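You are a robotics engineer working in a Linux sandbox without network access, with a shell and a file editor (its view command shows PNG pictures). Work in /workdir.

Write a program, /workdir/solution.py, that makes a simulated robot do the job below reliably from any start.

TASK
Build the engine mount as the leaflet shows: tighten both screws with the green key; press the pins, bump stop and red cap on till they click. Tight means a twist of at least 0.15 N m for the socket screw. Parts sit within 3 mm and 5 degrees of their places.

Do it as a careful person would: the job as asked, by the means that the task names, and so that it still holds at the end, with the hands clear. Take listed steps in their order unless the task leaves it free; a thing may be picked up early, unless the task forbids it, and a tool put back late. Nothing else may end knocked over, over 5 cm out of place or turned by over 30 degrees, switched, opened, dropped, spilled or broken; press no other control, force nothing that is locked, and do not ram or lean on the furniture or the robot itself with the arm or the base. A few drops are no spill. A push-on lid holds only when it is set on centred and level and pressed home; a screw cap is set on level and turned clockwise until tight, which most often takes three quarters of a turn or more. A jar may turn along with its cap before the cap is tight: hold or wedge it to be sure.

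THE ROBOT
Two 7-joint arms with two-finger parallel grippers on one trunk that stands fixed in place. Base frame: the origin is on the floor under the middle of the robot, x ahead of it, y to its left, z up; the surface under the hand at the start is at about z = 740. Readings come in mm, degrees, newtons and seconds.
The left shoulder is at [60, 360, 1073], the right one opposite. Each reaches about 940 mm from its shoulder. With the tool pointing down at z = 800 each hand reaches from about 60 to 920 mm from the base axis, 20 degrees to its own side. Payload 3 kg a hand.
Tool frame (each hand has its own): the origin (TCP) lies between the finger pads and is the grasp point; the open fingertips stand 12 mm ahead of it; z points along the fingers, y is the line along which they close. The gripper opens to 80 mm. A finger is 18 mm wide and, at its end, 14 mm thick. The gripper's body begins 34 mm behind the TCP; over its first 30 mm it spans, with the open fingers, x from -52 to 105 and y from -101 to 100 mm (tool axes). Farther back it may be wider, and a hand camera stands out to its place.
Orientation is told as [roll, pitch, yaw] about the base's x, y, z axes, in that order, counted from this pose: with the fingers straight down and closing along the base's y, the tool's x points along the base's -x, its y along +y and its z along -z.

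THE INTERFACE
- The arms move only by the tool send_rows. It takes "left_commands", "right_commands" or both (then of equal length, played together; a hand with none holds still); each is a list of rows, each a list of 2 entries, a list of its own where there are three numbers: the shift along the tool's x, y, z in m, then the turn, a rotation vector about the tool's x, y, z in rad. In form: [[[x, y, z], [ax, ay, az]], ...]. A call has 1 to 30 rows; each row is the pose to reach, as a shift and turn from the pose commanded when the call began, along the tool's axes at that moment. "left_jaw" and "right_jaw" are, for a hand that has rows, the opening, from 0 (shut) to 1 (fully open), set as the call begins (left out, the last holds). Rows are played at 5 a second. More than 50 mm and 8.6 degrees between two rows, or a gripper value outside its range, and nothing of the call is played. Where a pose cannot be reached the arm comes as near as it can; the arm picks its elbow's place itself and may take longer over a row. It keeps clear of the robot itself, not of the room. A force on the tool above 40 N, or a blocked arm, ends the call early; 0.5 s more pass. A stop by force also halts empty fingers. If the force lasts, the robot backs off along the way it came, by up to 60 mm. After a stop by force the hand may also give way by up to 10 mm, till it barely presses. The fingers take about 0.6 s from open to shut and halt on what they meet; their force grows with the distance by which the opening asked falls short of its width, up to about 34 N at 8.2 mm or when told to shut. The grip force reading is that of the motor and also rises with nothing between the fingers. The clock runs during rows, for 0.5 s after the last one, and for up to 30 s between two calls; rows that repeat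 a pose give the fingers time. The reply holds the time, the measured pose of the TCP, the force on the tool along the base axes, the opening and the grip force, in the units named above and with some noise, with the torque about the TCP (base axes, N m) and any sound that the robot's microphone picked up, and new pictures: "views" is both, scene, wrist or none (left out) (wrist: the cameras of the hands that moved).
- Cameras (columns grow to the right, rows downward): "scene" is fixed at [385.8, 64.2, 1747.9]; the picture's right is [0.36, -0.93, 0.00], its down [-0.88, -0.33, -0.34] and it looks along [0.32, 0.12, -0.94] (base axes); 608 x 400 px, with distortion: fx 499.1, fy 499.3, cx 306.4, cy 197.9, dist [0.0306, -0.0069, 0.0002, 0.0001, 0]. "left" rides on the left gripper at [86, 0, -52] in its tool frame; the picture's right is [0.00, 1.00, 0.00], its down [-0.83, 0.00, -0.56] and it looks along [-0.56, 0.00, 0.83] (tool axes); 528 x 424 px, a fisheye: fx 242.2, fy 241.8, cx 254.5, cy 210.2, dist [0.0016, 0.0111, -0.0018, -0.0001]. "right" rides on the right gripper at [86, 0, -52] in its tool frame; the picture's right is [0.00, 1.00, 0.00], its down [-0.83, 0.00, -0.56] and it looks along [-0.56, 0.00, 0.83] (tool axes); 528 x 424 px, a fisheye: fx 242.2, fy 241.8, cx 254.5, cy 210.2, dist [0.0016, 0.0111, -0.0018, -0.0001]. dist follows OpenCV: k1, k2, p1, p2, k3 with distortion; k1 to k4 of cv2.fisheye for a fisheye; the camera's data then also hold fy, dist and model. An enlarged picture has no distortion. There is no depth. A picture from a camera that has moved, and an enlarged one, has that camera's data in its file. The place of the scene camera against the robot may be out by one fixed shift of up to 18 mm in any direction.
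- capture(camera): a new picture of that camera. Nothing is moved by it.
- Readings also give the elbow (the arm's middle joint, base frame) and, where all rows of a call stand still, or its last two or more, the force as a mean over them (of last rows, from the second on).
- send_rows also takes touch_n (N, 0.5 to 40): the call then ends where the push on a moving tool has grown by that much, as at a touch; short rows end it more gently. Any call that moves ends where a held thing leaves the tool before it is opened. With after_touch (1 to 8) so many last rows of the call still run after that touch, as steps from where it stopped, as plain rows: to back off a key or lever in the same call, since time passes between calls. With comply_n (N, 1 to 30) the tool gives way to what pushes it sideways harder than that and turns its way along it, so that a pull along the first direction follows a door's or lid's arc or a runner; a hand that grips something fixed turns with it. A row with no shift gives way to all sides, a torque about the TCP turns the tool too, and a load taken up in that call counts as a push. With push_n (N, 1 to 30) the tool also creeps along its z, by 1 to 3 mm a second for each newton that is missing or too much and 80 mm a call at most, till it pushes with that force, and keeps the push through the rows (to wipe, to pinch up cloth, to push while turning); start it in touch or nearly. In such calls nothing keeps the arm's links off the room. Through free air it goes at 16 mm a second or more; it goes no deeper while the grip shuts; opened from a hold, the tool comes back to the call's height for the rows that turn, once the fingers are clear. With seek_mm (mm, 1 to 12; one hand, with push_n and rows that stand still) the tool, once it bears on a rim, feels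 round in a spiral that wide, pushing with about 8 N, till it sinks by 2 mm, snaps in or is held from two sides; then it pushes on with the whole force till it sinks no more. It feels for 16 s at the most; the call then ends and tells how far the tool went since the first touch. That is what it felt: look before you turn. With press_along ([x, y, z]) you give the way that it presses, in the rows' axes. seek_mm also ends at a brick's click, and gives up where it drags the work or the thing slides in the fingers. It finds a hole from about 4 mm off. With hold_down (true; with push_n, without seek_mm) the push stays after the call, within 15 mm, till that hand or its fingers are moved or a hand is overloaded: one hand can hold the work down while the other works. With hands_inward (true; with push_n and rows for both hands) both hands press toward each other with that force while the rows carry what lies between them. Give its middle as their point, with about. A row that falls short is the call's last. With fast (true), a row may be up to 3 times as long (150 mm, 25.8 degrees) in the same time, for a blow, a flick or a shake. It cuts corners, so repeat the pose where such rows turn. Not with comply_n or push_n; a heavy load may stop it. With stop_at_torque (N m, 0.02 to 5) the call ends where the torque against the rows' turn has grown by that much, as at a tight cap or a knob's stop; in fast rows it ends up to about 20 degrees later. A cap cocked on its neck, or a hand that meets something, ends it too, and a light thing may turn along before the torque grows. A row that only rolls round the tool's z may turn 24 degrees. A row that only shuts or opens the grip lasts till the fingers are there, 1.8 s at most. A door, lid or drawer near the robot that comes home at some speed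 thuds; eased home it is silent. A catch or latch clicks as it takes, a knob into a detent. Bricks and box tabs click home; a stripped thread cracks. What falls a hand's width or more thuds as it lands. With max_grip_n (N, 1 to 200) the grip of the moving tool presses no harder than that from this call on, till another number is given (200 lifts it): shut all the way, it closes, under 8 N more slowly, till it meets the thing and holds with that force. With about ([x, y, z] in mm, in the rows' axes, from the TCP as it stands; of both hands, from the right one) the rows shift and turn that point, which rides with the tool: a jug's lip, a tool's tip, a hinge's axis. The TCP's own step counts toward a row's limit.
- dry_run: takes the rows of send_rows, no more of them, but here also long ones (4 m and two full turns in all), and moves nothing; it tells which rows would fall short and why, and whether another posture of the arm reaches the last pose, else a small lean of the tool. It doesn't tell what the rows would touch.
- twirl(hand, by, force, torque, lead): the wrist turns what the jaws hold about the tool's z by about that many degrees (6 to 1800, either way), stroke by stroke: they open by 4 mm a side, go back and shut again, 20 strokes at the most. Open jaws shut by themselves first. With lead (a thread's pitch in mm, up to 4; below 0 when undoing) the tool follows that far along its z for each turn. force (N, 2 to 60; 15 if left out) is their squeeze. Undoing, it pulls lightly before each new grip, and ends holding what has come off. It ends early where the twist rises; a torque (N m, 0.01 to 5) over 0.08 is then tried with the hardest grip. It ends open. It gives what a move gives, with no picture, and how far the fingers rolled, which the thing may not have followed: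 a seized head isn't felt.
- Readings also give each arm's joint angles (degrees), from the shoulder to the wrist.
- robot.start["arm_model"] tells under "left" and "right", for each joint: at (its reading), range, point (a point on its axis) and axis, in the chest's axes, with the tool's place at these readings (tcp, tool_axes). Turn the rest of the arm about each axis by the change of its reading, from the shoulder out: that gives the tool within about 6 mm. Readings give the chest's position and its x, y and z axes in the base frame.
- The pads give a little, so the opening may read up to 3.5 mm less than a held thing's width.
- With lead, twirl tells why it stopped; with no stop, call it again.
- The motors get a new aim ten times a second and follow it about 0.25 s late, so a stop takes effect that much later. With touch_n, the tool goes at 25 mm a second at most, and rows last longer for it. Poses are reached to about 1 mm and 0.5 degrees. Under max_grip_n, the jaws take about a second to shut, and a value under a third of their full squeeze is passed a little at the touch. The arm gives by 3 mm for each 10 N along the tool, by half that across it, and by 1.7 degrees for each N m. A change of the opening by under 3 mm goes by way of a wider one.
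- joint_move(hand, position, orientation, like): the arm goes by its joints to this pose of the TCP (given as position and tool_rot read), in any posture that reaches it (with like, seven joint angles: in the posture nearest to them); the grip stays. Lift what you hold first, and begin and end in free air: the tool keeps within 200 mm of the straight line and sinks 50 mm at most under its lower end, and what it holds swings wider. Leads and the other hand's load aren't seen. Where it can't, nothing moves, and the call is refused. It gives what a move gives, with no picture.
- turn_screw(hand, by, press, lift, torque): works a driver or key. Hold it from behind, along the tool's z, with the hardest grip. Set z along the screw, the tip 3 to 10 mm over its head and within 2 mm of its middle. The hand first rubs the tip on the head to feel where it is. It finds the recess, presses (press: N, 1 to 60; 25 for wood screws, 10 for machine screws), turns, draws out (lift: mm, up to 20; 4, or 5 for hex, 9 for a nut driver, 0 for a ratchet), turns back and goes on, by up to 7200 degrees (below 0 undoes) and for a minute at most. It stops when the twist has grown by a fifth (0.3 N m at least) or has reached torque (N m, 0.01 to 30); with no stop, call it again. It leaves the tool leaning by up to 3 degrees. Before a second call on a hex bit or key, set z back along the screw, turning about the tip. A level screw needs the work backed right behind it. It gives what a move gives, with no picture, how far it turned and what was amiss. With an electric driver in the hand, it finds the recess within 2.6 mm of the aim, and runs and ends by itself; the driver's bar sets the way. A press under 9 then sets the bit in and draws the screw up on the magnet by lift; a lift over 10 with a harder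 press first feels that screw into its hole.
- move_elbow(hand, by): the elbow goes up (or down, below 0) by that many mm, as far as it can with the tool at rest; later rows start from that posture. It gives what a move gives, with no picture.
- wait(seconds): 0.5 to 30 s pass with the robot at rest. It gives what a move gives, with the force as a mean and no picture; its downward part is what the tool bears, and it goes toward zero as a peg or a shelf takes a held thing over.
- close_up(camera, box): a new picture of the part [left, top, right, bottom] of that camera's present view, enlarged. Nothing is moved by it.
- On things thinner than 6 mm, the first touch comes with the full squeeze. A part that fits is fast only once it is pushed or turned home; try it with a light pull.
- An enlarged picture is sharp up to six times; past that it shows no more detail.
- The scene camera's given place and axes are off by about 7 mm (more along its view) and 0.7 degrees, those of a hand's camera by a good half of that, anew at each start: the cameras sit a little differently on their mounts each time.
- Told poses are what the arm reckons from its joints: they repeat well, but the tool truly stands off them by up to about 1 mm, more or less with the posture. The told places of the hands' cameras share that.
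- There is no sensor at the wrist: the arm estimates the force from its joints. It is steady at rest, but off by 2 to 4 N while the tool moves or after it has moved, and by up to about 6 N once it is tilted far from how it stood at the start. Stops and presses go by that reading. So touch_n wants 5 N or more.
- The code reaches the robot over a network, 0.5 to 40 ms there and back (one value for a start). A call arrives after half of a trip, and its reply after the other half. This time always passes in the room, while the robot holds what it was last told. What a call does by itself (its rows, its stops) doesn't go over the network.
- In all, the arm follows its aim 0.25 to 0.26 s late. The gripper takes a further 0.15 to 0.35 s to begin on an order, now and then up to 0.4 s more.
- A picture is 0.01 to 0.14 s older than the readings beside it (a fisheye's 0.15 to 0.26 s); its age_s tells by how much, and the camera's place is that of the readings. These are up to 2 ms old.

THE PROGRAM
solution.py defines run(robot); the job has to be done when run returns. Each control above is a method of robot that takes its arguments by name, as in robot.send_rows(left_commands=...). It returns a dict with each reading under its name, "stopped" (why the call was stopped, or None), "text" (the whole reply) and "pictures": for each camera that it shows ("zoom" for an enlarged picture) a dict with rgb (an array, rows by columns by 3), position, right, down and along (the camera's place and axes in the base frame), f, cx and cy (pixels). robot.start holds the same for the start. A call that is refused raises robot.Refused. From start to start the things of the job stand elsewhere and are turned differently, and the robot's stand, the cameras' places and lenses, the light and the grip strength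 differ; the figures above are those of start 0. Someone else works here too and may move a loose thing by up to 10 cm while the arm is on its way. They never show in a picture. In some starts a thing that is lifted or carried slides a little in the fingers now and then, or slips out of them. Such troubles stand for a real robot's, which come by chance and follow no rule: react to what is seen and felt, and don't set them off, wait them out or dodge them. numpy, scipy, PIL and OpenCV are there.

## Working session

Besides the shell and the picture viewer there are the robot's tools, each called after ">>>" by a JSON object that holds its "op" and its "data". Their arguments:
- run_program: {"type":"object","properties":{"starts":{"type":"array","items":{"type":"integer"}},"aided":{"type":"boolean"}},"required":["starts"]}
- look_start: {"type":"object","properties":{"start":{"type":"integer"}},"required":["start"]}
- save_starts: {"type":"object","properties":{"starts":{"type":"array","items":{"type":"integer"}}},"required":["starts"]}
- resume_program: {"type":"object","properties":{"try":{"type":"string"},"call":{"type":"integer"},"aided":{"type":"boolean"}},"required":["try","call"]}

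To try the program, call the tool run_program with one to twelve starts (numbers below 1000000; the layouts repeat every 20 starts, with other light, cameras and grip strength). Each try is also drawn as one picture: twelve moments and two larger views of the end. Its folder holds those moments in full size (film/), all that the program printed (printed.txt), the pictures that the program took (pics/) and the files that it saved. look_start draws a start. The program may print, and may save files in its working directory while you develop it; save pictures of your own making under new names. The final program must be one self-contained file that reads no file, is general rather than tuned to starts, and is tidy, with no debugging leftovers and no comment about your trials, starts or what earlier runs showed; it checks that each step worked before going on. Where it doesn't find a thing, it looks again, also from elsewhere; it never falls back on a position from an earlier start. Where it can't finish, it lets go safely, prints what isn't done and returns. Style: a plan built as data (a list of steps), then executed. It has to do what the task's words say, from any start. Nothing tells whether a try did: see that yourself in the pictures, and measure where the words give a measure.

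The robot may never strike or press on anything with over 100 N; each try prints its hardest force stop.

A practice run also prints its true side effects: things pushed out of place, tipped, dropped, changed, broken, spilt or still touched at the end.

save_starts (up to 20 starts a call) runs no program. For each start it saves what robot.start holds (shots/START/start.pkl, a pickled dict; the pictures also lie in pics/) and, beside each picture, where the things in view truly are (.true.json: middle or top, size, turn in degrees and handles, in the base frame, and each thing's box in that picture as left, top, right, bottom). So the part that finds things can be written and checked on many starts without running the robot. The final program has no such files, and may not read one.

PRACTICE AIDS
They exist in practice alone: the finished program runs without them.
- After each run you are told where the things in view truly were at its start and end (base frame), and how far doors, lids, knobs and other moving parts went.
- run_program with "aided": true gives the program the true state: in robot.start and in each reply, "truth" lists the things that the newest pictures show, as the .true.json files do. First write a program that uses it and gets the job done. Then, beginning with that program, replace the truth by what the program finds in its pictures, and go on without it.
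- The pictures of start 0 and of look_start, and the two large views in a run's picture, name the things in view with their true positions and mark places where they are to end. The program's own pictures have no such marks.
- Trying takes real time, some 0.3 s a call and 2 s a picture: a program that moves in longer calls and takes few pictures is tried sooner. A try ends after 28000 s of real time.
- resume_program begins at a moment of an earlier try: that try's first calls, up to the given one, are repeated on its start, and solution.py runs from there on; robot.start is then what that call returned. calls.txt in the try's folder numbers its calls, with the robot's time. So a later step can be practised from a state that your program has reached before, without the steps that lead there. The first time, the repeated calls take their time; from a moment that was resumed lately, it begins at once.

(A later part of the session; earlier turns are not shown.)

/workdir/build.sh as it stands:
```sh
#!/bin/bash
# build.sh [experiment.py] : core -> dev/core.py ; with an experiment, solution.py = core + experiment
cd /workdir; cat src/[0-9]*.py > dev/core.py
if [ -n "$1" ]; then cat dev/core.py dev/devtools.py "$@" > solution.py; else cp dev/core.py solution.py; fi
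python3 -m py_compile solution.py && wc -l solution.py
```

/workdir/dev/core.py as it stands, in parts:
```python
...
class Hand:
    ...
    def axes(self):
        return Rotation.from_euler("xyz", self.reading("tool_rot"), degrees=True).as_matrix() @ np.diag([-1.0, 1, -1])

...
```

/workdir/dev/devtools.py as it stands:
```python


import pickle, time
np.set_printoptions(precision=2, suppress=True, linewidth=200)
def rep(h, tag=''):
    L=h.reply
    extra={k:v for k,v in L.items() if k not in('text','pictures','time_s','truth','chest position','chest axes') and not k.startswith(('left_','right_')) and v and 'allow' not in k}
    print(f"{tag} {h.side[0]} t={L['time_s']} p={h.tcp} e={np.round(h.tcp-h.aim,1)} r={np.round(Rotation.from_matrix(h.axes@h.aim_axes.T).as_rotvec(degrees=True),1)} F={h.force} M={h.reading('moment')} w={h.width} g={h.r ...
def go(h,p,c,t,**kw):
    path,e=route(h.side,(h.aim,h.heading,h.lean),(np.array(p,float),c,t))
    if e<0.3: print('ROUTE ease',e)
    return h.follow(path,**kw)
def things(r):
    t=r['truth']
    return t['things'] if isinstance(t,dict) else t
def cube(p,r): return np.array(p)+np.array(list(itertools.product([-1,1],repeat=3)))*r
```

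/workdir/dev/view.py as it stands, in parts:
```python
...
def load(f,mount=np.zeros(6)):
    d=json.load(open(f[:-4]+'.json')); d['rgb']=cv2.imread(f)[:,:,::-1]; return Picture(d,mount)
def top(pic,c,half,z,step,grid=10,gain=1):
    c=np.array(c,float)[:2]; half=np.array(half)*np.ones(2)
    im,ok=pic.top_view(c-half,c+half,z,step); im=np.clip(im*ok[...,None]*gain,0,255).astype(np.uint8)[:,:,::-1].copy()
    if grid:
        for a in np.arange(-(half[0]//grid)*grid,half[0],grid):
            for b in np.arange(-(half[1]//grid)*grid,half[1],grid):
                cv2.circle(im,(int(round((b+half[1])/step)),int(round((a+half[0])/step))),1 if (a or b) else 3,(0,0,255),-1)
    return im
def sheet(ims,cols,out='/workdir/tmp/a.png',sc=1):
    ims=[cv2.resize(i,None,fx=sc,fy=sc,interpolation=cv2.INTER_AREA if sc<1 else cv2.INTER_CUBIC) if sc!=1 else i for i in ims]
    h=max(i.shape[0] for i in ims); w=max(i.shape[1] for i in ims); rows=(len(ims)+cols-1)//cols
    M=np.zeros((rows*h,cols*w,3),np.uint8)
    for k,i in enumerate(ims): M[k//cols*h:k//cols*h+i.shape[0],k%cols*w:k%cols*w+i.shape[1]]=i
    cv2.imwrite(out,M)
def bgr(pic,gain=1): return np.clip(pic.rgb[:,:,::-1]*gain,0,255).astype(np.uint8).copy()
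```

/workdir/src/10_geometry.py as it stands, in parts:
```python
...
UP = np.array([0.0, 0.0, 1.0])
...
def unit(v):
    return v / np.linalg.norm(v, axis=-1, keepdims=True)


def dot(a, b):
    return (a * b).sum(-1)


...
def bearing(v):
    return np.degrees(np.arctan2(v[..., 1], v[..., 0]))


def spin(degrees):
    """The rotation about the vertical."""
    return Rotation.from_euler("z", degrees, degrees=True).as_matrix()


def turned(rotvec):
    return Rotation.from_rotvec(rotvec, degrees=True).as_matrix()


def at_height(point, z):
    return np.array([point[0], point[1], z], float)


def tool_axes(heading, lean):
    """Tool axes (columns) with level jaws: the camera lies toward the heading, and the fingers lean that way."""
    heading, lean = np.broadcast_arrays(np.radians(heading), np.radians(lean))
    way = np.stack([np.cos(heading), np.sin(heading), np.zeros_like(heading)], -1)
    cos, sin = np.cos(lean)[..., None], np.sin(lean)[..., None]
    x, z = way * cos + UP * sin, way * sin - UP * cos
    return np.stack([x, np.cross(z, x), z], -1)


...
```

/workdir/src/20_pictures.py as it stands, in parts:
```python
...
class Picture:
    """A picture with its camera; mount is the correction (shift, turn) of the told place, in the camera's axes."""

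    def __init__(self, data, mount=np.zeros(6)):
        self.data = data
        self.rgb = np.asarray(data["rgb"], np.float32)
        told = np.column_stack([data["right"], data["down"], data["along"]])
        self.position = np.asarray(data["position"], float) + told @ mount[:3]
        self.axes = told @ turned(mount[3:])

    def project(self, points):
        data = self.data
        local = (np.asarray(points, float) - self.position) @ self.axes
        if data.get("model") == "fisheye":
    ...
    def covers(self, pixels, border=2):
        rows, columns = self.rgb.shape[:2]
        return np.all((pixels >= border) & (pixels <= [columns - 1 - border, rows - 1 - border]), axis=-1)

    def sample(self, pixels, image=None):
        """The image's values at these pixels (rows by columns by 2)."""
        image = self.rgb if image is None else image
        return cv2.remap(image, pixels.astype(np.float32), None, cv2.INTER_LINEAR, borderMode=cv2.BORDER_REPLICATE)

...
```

View /workdir/tmp/a.png

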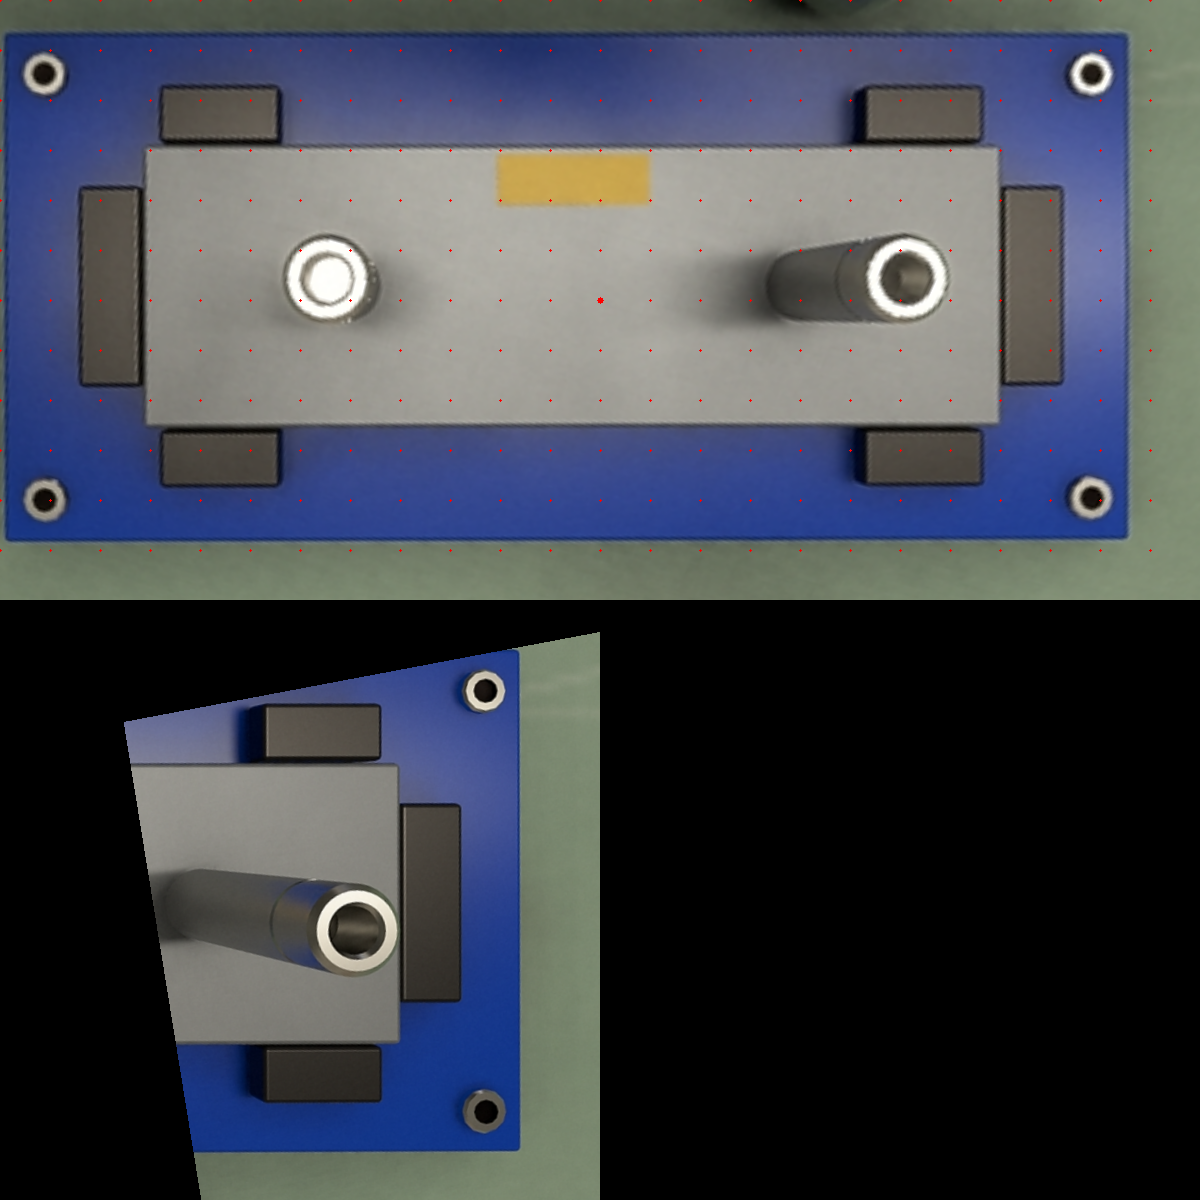

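```bash
cd /workdir; python3 - <<'E'
import re
s=open('src/20_pictures.py').read()
s=s.replace('''    """A picture with its camera; mount is the correction (shift, turn) of the told place, in the camera's axes."""

    def __init__(self, data, mount=np.zeros(6)):
        self.data = data
''','''    """A picture with its camera.

    mount corrects the camera's told place (a shift and a turn in its own axes); blocks are boxes that hide things.
    """

    def __init__(self, data, mount=(0, 0, 0, 0, 0, 0), blocks=()):
        self.data, self.blocks, self.gradients = data, list(blocks), {}
''')
s=s.replace('''    def sample(self''','''    def sees(self, points):
        seen = self.covers(self.project(points), 4)
        for pose, low, high in self.blocks:
            eye = pose.inward(self.position)
            way = pose.inward(points) - eye + 1e-9
            first, second = (low - eye) / way, (high - eye) / way
            enters, leaves = np.minimum(first, second).max(-1), np.maximum(first, second).min(-1)
            seen &= ~((enters < leaves) & (enters < 1) & (leaves > 0))
        return seen

    def sample(self''')
s+='''
    def contrast(self, pixels, normals, signs, blur):
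        """The step across each edge point, in grey levels; a sign tells on which side it must be brighter."""
        blur = round(max(blur, 0.8) * 4) / 4
        if blur not in self.gradients:
            soft = cv2.GaussianBlur(self.rgb, (0, 0), blur)
            self.gradients[blur] = [cv2.Sobel(soft, -1, *order) * blur * 2.5 / 8 for order in ((1, 0), (0, 1))]
        by_column, by_row = (self.sample(pixels, image) for image in self.gradients[blur])
        across = by_column * normals[..., :1] + by_row * normals[..., 1:]
        along = by_row * normals[..., :1] - by_column * normals[..., 1:]
        step = np.where(signs == 0, np.sqrt((across ** 2).mean(-1)), signs * across.mean(-1))
        return np.maximum(step - 0.5 * np.sqrt((along ** 2).mean(-1)), 0)


# ---------------------------------------------------------------- fitting edge models to pictures
# A shape is a function of the eye's place that gives its visible edge points: rows of (point, tangent, sign).
# Outlines run anticlockwise as seen; sign +1 means brighter outside, -1 brighter inside, 0 either.

def circle(centre, radius, sign=0, toward=None, spread=90):
    """A level circle, or the arc of it that lies toward a point."""
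    middle, spread = (0, 180) if toward is None else (bearing(toward - np.asarray(centre, float)), spread)
    count = max(6, int((24 + 3 * radius) * spread / 180))
    angle = np.radians(middle + spread * (2 * np.arange(count) + 1 - count) / count)
    cos, sin, zero = np.cos(angle), np.sin(angle), np.zeros(count)
    return np.column_stack([centre + radius * np.stack([cos, sin, zero], 1), -sin, cos, zero, zero + sign])


def line(start, end, sign=0, pitch=2.0):
    start, end = np.asarray(start, float), np.asarray(end, float)
    count = max(3, int(np.linalg.norm(end - start) / pitch))
    points = start + (end - start) * ((np.arange(count) + 0.5) / count)[:, None]
    return np.column_stack([points, np.tile([*unit(end - start), sign], (count, 1))])


def rectangle(low, high, z, sign=0, pitch=2.0):
    corners = [(low[0], low[1], z), (high[0], low[1], z), (high[0], high[1], z), (low[0], high[1], z)]
    return np.vstack([line(a, b, sign, pitch) for a, b in zip(corners, corners[1:] + corners[:1])])


def flanks(centre, radius, low, high, eye, sign=0):
    """The two outlines of an upright cylinder."""
    offset = eye[:2] - np.asarray(centre, float)
    half = np.degrees(np.arccos(min(radius / np.linalg.norm(offset), 1)))
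    right, left = (np.array([*centre, 0]) + spin(bearing(offset) + way * half)[:, 0] * radius for way in (1, -1))
    return np.vstack([line(right + UP * low, right + UP * high, sign, 1.0),
                      line(left + UP * high, left + UP * low, sign, 1.0)])


def edge_pixels(picture, pose, edges):
    pixels = picture.project(pose.outward(edges[:, :3]))
    tangents = unit(picture.project(pose.outward(edges[:, :3] + 0.01 * edges[:, 3:6])) - pixels)
    return pixels, tangents[:, ::-1] * [-1, 1]


def visible_edges(shape, picture, pose):
    edges = shape(pose.inward(picture.position))
    return edges[picture.sees(pose.outward(edges[:, :3]))]


def pixel_size(picture, point):
    """Millimetres to a pixel at this point."""
    return 1 / np.linalg.norm(picture.project(point + picture.axes[:, 0]) - picture.project(point))


def search(shape, picture, pose, shifts, turns=(0,), step=1.0):
    """The best of the poses shifted by these vectors and turned by these angles about the shape's z."""
    blur = 0.6 * step / pixel_size(picture, pose.position)
    best = (0.0, pose)
    for turn in turns:
        trial = Pose(pose.position, pose.axes @ spin(turn))
        edges = visible_edges(shape, picture, trial)
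        if len(edges) < 8:
            continue
        normals = edge_pixels(picture, trial, edges)[1]
        pixels = picture.project(trial.outward(edges[:, :3]) + shifts[:, None])
        contrast = picture.contrast(pixels, normals, edges[:, 6], blur)
        scores = (contrast / (contrast + 12)).mean(1)
        if scores.max() > best[0]:
            best = (scores.max(), Pose(trial.position + shifts[scores.argmax()], trial.axes))
    return best[1]


def grid(ranges, step, axes=np.eye(3)):
    """Shifts within these ranges along these axes."""
    ticks = [np.arange(-int(reach / step), int(reach / step) + 1) * step for reach in ranges]
    return np.stack(np.meshgrid(*ticks), -1).reshape(-1, 3) @ axes.T


def nearest_edges(picture, pose, edges, reach):
    """Where each edge point shows in the picture, its normal there, and how clear it is (0 to 1)."""
    pixels, normals = edge_pixels(picture, pose, edges)
    offsets = np.arange(-np.ceil(reach) - 1, np.ceil(reach) + 1.1, 0.5)
    contrast = picture.contrast(pixels[:, None] + normals[:, None] * offsets[:, None], normals[:, None],
                                edges[:, 6:], 1.0)
    before, here, after = contrast[:, :-2], contrast[:, 1:-1], contrast[:, 2:]
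    worth = np.where((here > before) & (here >= after), here / (here + 25), 0) / (1 + (offsets[1:-1] / reach) ** 2)
    row, peak = np.arange(len(edges)), worth.argmax(1)
    before, here, after = before[row, peak], here[row, peak], after[row, peak]
    offset = offsets[1:-1][peak] + 0.25 * (after - before) / np.maximum(2 * here - before - after, 1e-3)
    clarity = np.where(worth[row, peak] > 0, here ** 2 / (here ** 2 + 8 ** 2), 0)
    return pixels + normals * offset[:, None], normals, clarity


def refine(shape, pictures, pose, doubt, reach=1.0, prior=None):
    """Draws a pose onto the edges near it.

    doubt is how far it may lie from the prior (mm along, degrees about the prior's axes). Gives the pose and the
    share of its edge points that the pictures confirm.
    """
    prior, doubt = prior or pose, np.maximum(doubt, 1e-3)
    change = np.concatenate([prior.inward(pose.position),
                             Rotation.from_matrix(prior.axes.T @ pose.axes).as_rotvec(degrees=True)])
    confirmed = 0.0
    for share in (1, 1, 0.6, 0.4, 0.3, 0.3):
        pose = prior.changed(change)
        normal, pull, hits = np.diag(doubt ** -2.0), -change * doubt ** -2.0, []
        for picture in pictures:
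            edges = visible_edges(shape, picture, pose)
            if len(edges) < 8:
                continue
            window = max(share * reach / pixel_size(picture, pose.position), 1.5)
            found, normals, clarity = nearest_edges(picture, pose, edges, window)
            pixels = picture.project(pose.outward(edges[:, :3]))
            slopes = np.column_stack([
                dot(picture.project(prior.changed(change + nudge).outward(edges[:, :3])) - pixels, normals) / 0.01
                for nudge in 0.01 * np.eye(6)])
            gaps = dot(found - pixels, normals)
            weights = clarity / (1 + (2 * gaps / window) ** 2) ** 2
            normal += slopes.T @ (slopes * weights[:, None])
            pull += slopes.T @ (gaps * weights)
            hits.append(clarity * (np.abs(gaps) < 0.7 * window))
        if not hits:
            return pose, 0.0
        change, confirmed = change + np.linalg.solve(normal, pull), np.concatenate(hits).mean()
    return prior.changed(change), confirmed
'''
open('src/20_pictures.py','w').write(s)
s=open('src/10_geometry.py').read()
s=s.replace('''def tool_axes(''','''@dataclass
class Pose:
    position: np.ndarray
    axes: np.ndarray = field(default_factory=lambda: np.eye(3))

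    def outward(self, points):
        return self.position + np.asarray(points, float) @ self.axes.T

    def inward(self, points):
        return (np.asarray(points, float) - self.position) @ self.axes

    def carrying(self, inner):
        """A pose given in this frame, in the frame around it."""
        return Pose(self.outward(inner.position), self.axes @ inner.axes)

    def relative(self, outer):
        """A pose given in the frame around this one, in this frame."""
        return Pose(self.inward(outer.position), self.axes.T @ outer.axes)

    def changed(self, change):
        return self.carrying(Pose(change[:3], turned(change[3:])))

    @property
    def yaw(self):
        return float(bearing(self.axes[:, 0]))

    @property
    def tilt(self):
        return float(np.degrees(np.arccos(np.clip(self.axes[2, 2], -1, 1))))


def tool_axes(''')
open('src/10_geometry.py','w').write(s)
E
./build.sh; cat >> dev/view.py <<'E'
def draw(pic,shape,pose,im=None,col=(0,0,255),sc=1,gain=1):
    if im is None: im=cv2.resize(bgr(pic,gain),None,fx=sc,fy=sc,interpolation=cv2.INTER_CUBIC)
    e=visible_edges(shape,pic,pose)
    for u,v in pic.project(pose.outward(e[:,:3])): cv2.circle(im,(int(round(((u+.5)*sc-.5)*16)),int(round(((v+.5)*sc-.5)*16))),12,col,-1,cv2.LINE_AA,4)
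    return im
E
cat > dev/ba.py <<'E'
from view import *
B=np.array([[a*43.5,b*107.5,754.] for a in(-1,1) for b in(-1,1)])
def bolts(eye): return np.vstack([circle(b,2.2,1) for b in B-[0,0,754]])
def one(eye): return circle([0,0,0],2.2,1)
for run in ('007_start0','007_start1','007_start14'):
  d=pickle.load(open(f'/workdir/runs/{run}/data.pkl','rb'))
  for side in ('left','right'):
    obs=[]
    for s,data in d['calib']:
        if s!=side: continue
        p=Picture(data); pose=search(bolts,p,Pose(at_height(d['foot'],754)),grid([14,14,0],1),[-1,0,1],1.5)
        for k,b in enumerate(B):
            q=Pose(pose.outward(b-[0,0,754])); q=search(one,p,q,grid([4,4,0],.5),step=.7)
            q,ok=refine(one,[p],q,[2,2,0,0,0,0],0.8)
            if ok>.7: obs.append((data,k,p.project(q.position)))
    def res(x):
        P=np.column_stack([x[6:14].reshape(4,2),np.full(4,x[14])])
        return np.concatenate([Picture(dict(da,rgb=np.zeros((1,1,3))),x[:6]).project(P[k])-uv for da,k,uv in obs])
    x0=np.r_[np.zeros(6),(B[:,:2]+d['foot'][:2]).ravel(),754]
    r=least_squares(res,x0,loss='soft_l1',f_scale=1)
    P=r.x[6:14].reshape(4,2)-d['foot'][:2]
    print(run,side,len(obs),'rms',r.fun.std().round(2),'mount',r.x[:6],'c',P.mean(0),'half',np.abs(P-P.mean(0)).mean(0),'z',r.x[14].round(2))
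    d.setdefault('mount',{})[side]=r.x[:6]
  pickle.dump(d,open(f'/workdir/runs/{run}/data.pkl','wb'))
E
cd dev; python3 ba.py
```

```text
421 solution.py
007_start0 left 17 rms 0.32 mount [  15.17 -127.12 -309.11    0.31    0.17    0.1 ] c [ 328.63 -133.87] half [190.91 470.42] z 141.49
007_start0 right 19 rms 0.26 mount [  1.95 -15.45 -18.67  -0.02  -0.09  -0.24] c [40.31 22.46] half [ 57.16 140.71] z 695.17
007_start1 left 13 rms 0.25 mount [ 0.94  5.83  7.67  0.2  -0.25  0.87] c [-21.61  13.95] half [37.51 92.31] z 776.12
007_start1 right 10 rms 0.12 mount [ -140192.99 -1172922.64 -2718976.72       -0.04       -0.34        0.  ] c [1910933.85  479210.94] half [1217791.85 3004847.44] z -5002561.57
007_start14 left 19 rms 0.3 mount [ 2.61  6.24 13.48  0.4  -0.11  0.24] c [-26.32  13.17] half [36.34 89.55] z 780.78
007_start14 right 19 rms 0.28 mount [ -0.88 -14.86 -29.69   0.1   -0.29  -0.32] c [46.24 18.78] half [ 58.42 144.09] z 689.99
```

```bash
cd /workdir/dev; sed -i "s/for s,data in d\['calib'\]:/for s,data in d['calib']+d['survey'][1::2]:/; s/ims_dummy//" ba.py; sed -i "s/        for k,b in enumerate(B):/        if run=='007_start1': ims.append(draw(p,bolts,pose))\n        for k,b in enumerate(B):/; s/^def one/ims=[]\ndef one/" ba.py; echo "sheet(ims,5,sc=0.7)" >> ba.py; python3 ba.py
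```

```text
007_start0 left 22 rms 0.42 mount [3.13 4.78 0.25 0.33 0.15 0.27] c [0.46 0.74] half [ 42.96 105.86] z 753.4
007_start0 right 25 rms 0.27 mount [ 1.32 -1.19  8.57 -0.   -0.06 -0.24] c [0.61 1.44] half [ 43.11 106.1 ] z 752.92
007_start1 left 19 rms 0.39 mount [ 0.88  0.32 -4.53  0.19 -0.18  0.74] c [-0.4 -0. ] half [ 43.01 105.86] z 753.61
007_start1 right 15 rms 0.25 mount [-5.91  0.29 -3.16 -0.03 -0.19  0.12] c [-0.51 -0.08] half [ 42.98 105.96] z 752.23
007_start14 left 25 rms 0.31 mount [ 3.06 -0.24 -0.94  0.4  -0.08  0.16] c [-0.12 -0.19] half [ 42.98 105.92] z 753.86
007_start14 right 25 rms 0.31 mount [-0.65  0.1   2.27  0.05 -0.27 -0.34] c [-1.44  0.38] half [ 42.95 105.95] z 753.8
```

View /workdir/tmp/a.png

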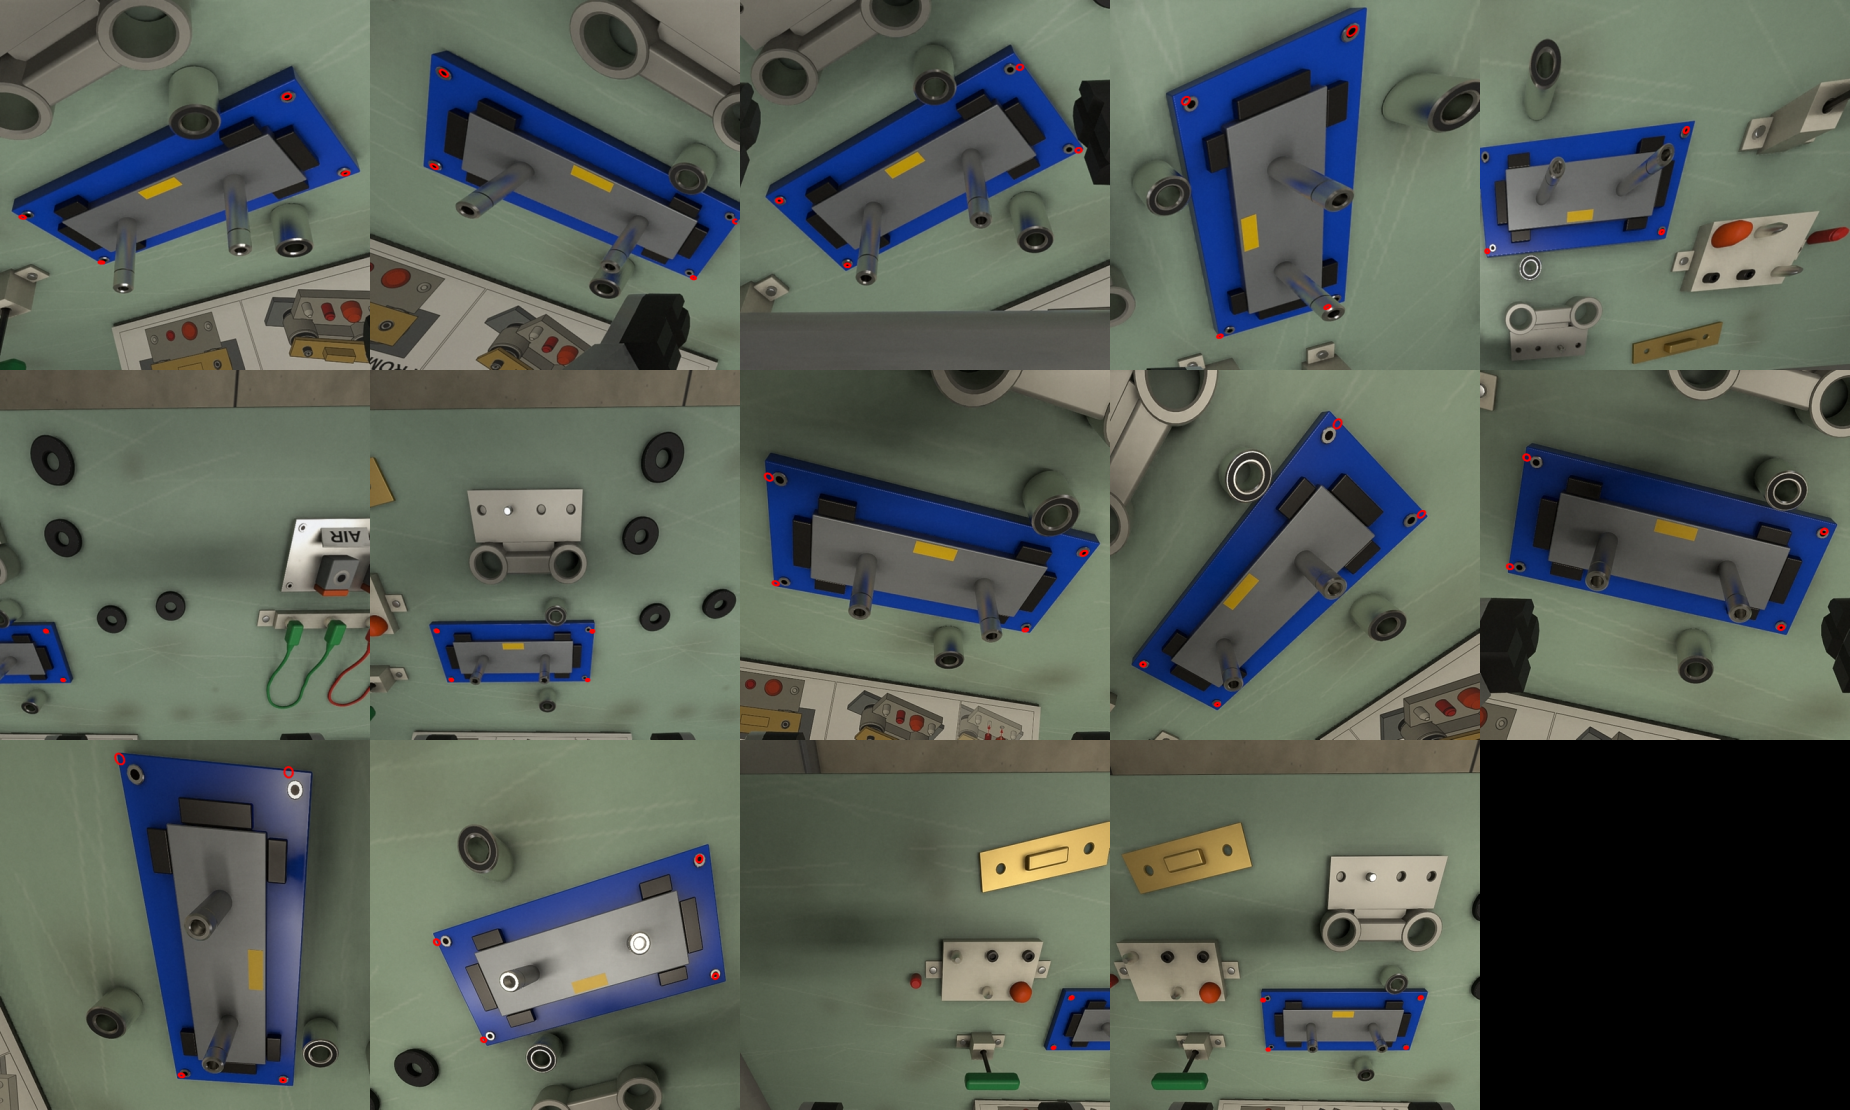

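```bash
cd /workdir/dev; sed -i "s/a\*43.5,b\*107.5/a*43,b*106/; s/grid(\[14,14,0\],1),\[-1,0,1\],1.5/grid([16,16,9],1.5),[-1,0,1],1.5/" ba.py; python3 ba.py; python3 - <<'E'
from view import *
ims=[]
for run in ('007_start0','007_start1','007_start14'):
  d=pickle.load(open(f'/workdir/runs/{run}/data.pkl','rb'))
  for s,tcp,ax,data in d['fingers']:
    p=Picture(data,d['mount'][s])
    y,z=np.meshgrid(np.arange(-16,16,.1),np.arange(16,-24,-.1))
    im=np.clip(p.sample(p.project(tcp+np.stack([0*y+8.8,y,z],-1)@ax.T))*1.8,0,255).astype(np.uint8)[:,:,::-1].copy()
    for a in (-10,0,10):
        for b in (-6,0,12): cv2.circle(im,(160+a*10,160-b*10),2,(0,0,255),-1)
    ims.append(im)
sheet(ims,6)
E
```

```text
007_start0 left 26 rms 0.42 mount [3.04 4.88 0.12 0.33 0.15 0.29] c [0.43 0.65] half [ 42.98 105.89] z 753.52
007_start0 right 25 rms 0.29 mount [ 1.31 -1.14  8.52  0.   -0.05 -0.24] c [0.56 1.49] half [ 43.11 106.12] z 753.01
007_start1 left 25 rms 0.36 mount [ 1.24  0.1  -4.24  0.18 -0.23  0.74] c [-0.5   0.04] half [ 42.93 105.87] z 753.41
007_start1 right 26 rms 0.32 mount [-5.75  0.14 -3.53 -0.11 -0.22  0.08] c [-0.44  0.1 ] half [ 43.06 106.17] z 752.26
007_start14 left 25 rms 0.31 mount [ 3.06 -0.29 -0.91  0.4  -0.08  0.16] c [-0.11 -0.18] half [ 42.99 105.93] z 753.82
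007_start14 right 25 rms 0.31 mount [-0.68  0.12  2.25  0.05 -0.27 -0.34] c [-1.42  0.37] half [ 42.94 105.95] z 753.81
```

View /workdir/tmp/a.png

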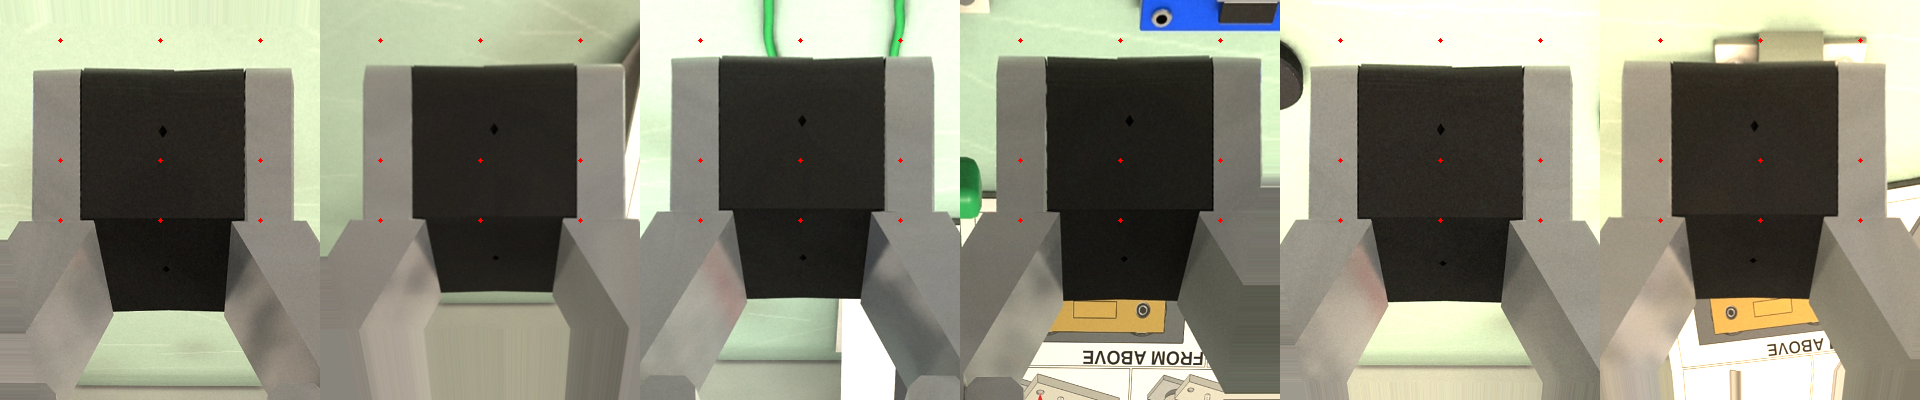

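```bash
cd /workdir/dev; cat >> view.py <<'E'
def pfit(make,x0,pics,reach=1.0,show=None):
    """fit free parameters of an edge model make(x,eye) in world coordinates"""
    x=np.array(x0,float); I=Pose(np.zeros(3))
    for sh in (1,1,.6,.4,.3,.3):
        M=[]
        for p in pics:
            e=make(x,p.position); n=len(e); ok=p.sees(e[:,:3])
            w=max(sh*reach/pixel_size(p,e[0,:3]),1.5)
            f,nr,cl=nearest_edges(p,I,e,w); M.append((p,f,nr,cl*ok/w,x.copy()))
        def res(y):
            return np.concatenate([dot(f-p.project(make(y,p.position)[:,:3]),nr)*cl*2 for p,f,nr,cl,_ in M]+[(y-x0)*.02])
        r=least_squares(res,x,loss='cauchy',f_scale=.5); x=r.x
    return x
def circ(c,r,sign=0,n=60):
    a=np.arange(n)*2*np.pi/n; z=0*a
    return np.column_stack([c[0]+r*np.cos(a),c[1]+r*np.sin(a),c[2]+z,-np.sin(a),np.cos(a),z,z+sign])
def seg(a,b,sign=0,n=30):
    a,b=np.array(a,float),np.array(b,float); s=np.linspace(.05,.95,n)[:,None]
    return np.column_stack([a+(b-a)*s,np.tile([*unit(b-a),sign],(n,1))])
E
python3 - <<'E'
from view import *
m=np.array([-5.75,0.14,-3.53,-0.11,-0.22,0.08])
A=[load('/workdir/runs/005_start1/pics/006_zoom.png',m)]+[load(f'/workdir/runs/006_start1/pics/0{k}_zoom.png',m) for k in (27,30)]
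ims=[]
for z in (752,772):
    for p in A: ims.append(top(p,[659,-130],(55,75),z,0.25))
sheet(ims,3)
E
```

```text
(no output)
```

View /workdir/tmp/a.png

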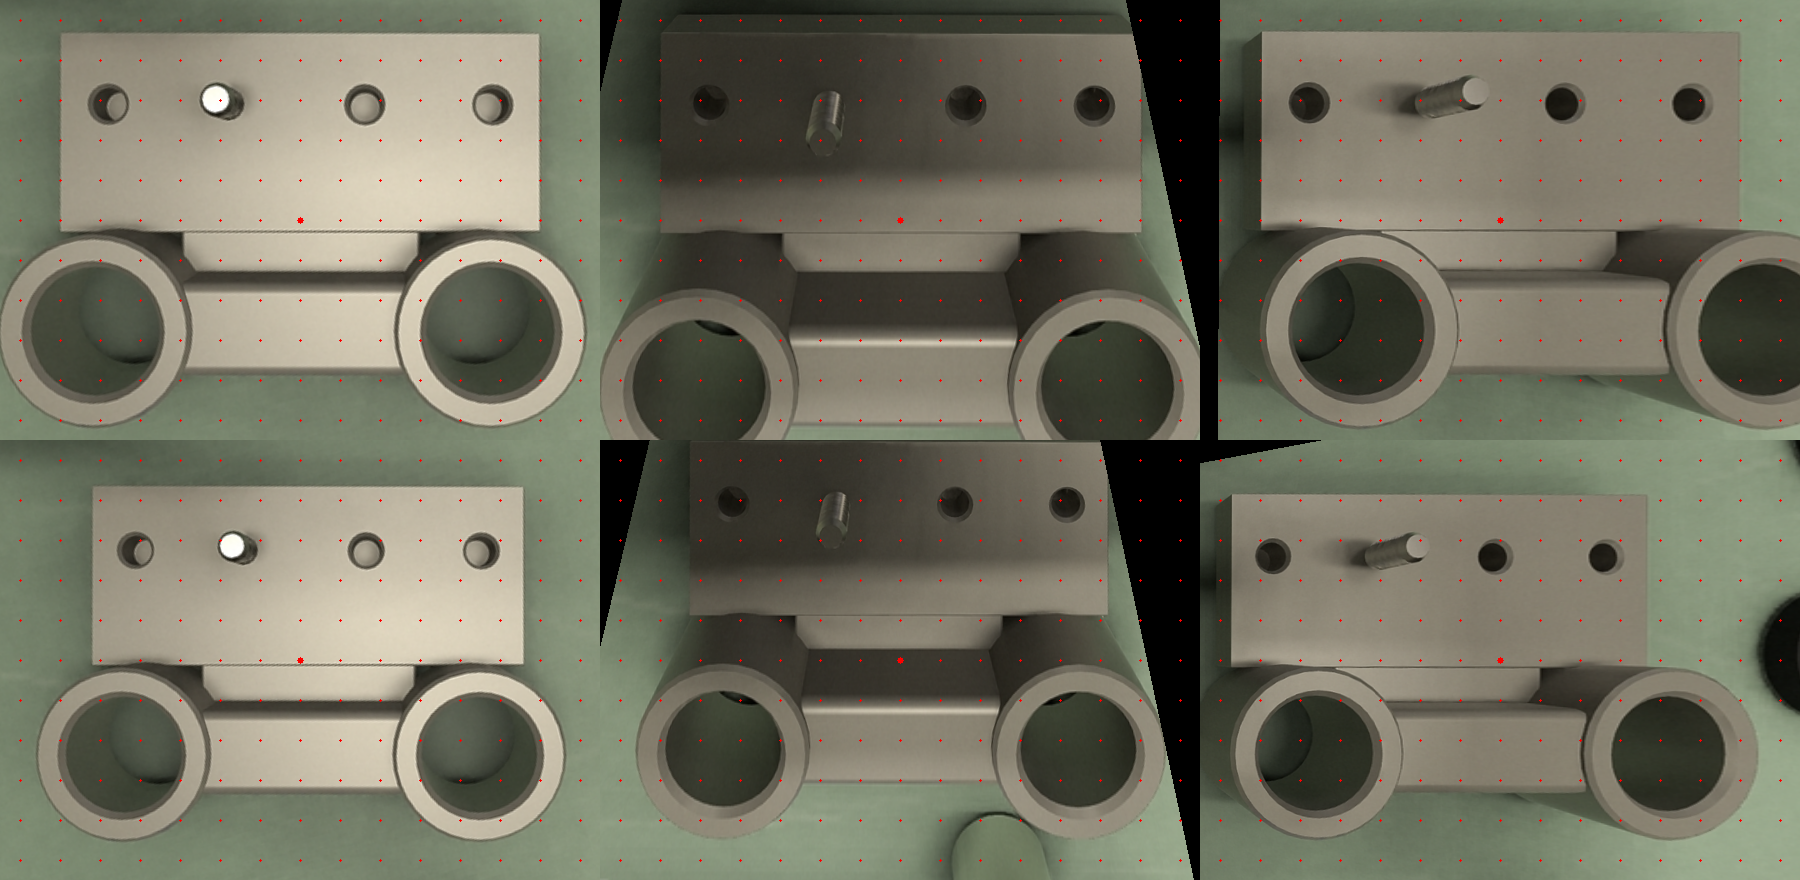

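```bash
cd /workdir/dev; python3 - <<'E'
from view import *
m=np.array([-5.75,0.14,-3.53,-0.11,-0.22,0.08])
L5=lambda k: load(f'/workdir/runs/005_start1/pics/0{k:02d}_zoom.png',m)
L6=lambda k: load(f'/workdir/runs/006_start1/pics/0{k:02d}_zoom.png',m)
A=[L5(6),L6(27),L6(30)]
def C(n,c,r,P,reach=.8,sign=0):
    x=pfit(lambda x,e:circ(x[:3],x[3],sign),[*c,r],P,reach); print(n,x); return x
for s in (-1,1):
    C('eye top in',[682.6,-130+45*s,771.3],16.8,A); C('eye bore',[682.6,-130+45*s,769.3],15,A); C('eye top out',[682.6,-130+45*s,771.3],21,A,.5)
for y in (-48,16,48):
    C('hole',[630,-130+y,751.5],5.1,A,.7)
C('studtop',[630,-148,767],3.2,A,1.5)
def rect(x,e): 
    c=[(x[0],x[2],x[4]),(x[1],x[2],x[4]),(x[1],x[3],x[4]),(x[0],x[3],x[4])]
    return np.vstack([seg(a,b) for a,b in zip(c,c[1:]+c[:1])])
print('deck',pfit(rect,[612.2,662,-190,-70,752],A,1))
d=pickle.load(open('/workdir/runs/007_start1/data.pkl','rb'))
F=[Picture(p,m) for s,p in d['calib'] if s=='right']
print('foot',pfit(rect,[789.6,845.6,-245,-75,759],F,1))
print('fixture',pfit(rect,[766,870,-274,-46,751],F,1.5))
print('label',pfit(rect,[791,801,-175,-145,759],F,1.5))
for s in (-1,1):
    C('post top out',[817.6,-160+45*s,811],6,F,.6);C('post bore',[817.6,-160+45*s,811],4.2,F,.6)
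T=[L5(11),L6(32),L6(36)]
print('tray',pfit(rect,[698,778,-443,-327,755],T,2))
ims=[top(p,[738,-385],(50,70),755,.25) for p in T]
ims+=[top(L5(14),[818,-115],20,811,.1,5),top(L5(15),[746,-99],20,771,.1,5),top(L5(17),[658,0],25,749,.125,5,2),top(L5(8),[615,-341],(30,75),744,.25)]
ims+=[top(L5(11),[714,-385],10,763,.05,2,2),top(L6(36),[714,-385],10,763,.05,2,2)]
sheet(ims,3)
E
```

```text
eye top in [ 682.9  -174.9   771.58   16.07]
eye bore [ 682.73 -174.99  768.75   15.13]
eye top out [ 682.86 -174.86  771.4    20.9 ]
eye top in [682.94 -85.05 771.82  15.99]
eye bore [683.06 -84.98 769.53  14.61]
eye top out [683.03 -85.01 771.09  20.92]
hole [ 629.74 -177.92  752.51    5.09]
hole [ 630.1  -113.85  752.44    5.09]
hole [630.12 -82.   752.4    5.07]
studtop [ 630.01 -147.84  768.25    2.93]
deck [ 612.1   661.26 -189.85  -70.32  752.31]
foot [ 789.89  845.2  -244.52  -75.02  757.83]
fixture [ 765.92  869.5  -274.96  -44.82  749.57]
label [ 791.37  801.51 -174.98 -144.83  758.88]
post top out [ 817.74 -204.76  810.56    6.04]
post bore [ 817.79 -204.59  810.1     4.25]
post top out [ 817.86 -114.62  810.6     6.01]
post bore [ 817.99 -114.47  809.62    3.84]
tray [ 697.53  777.42 -445.14 -325.1   754.83]
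```

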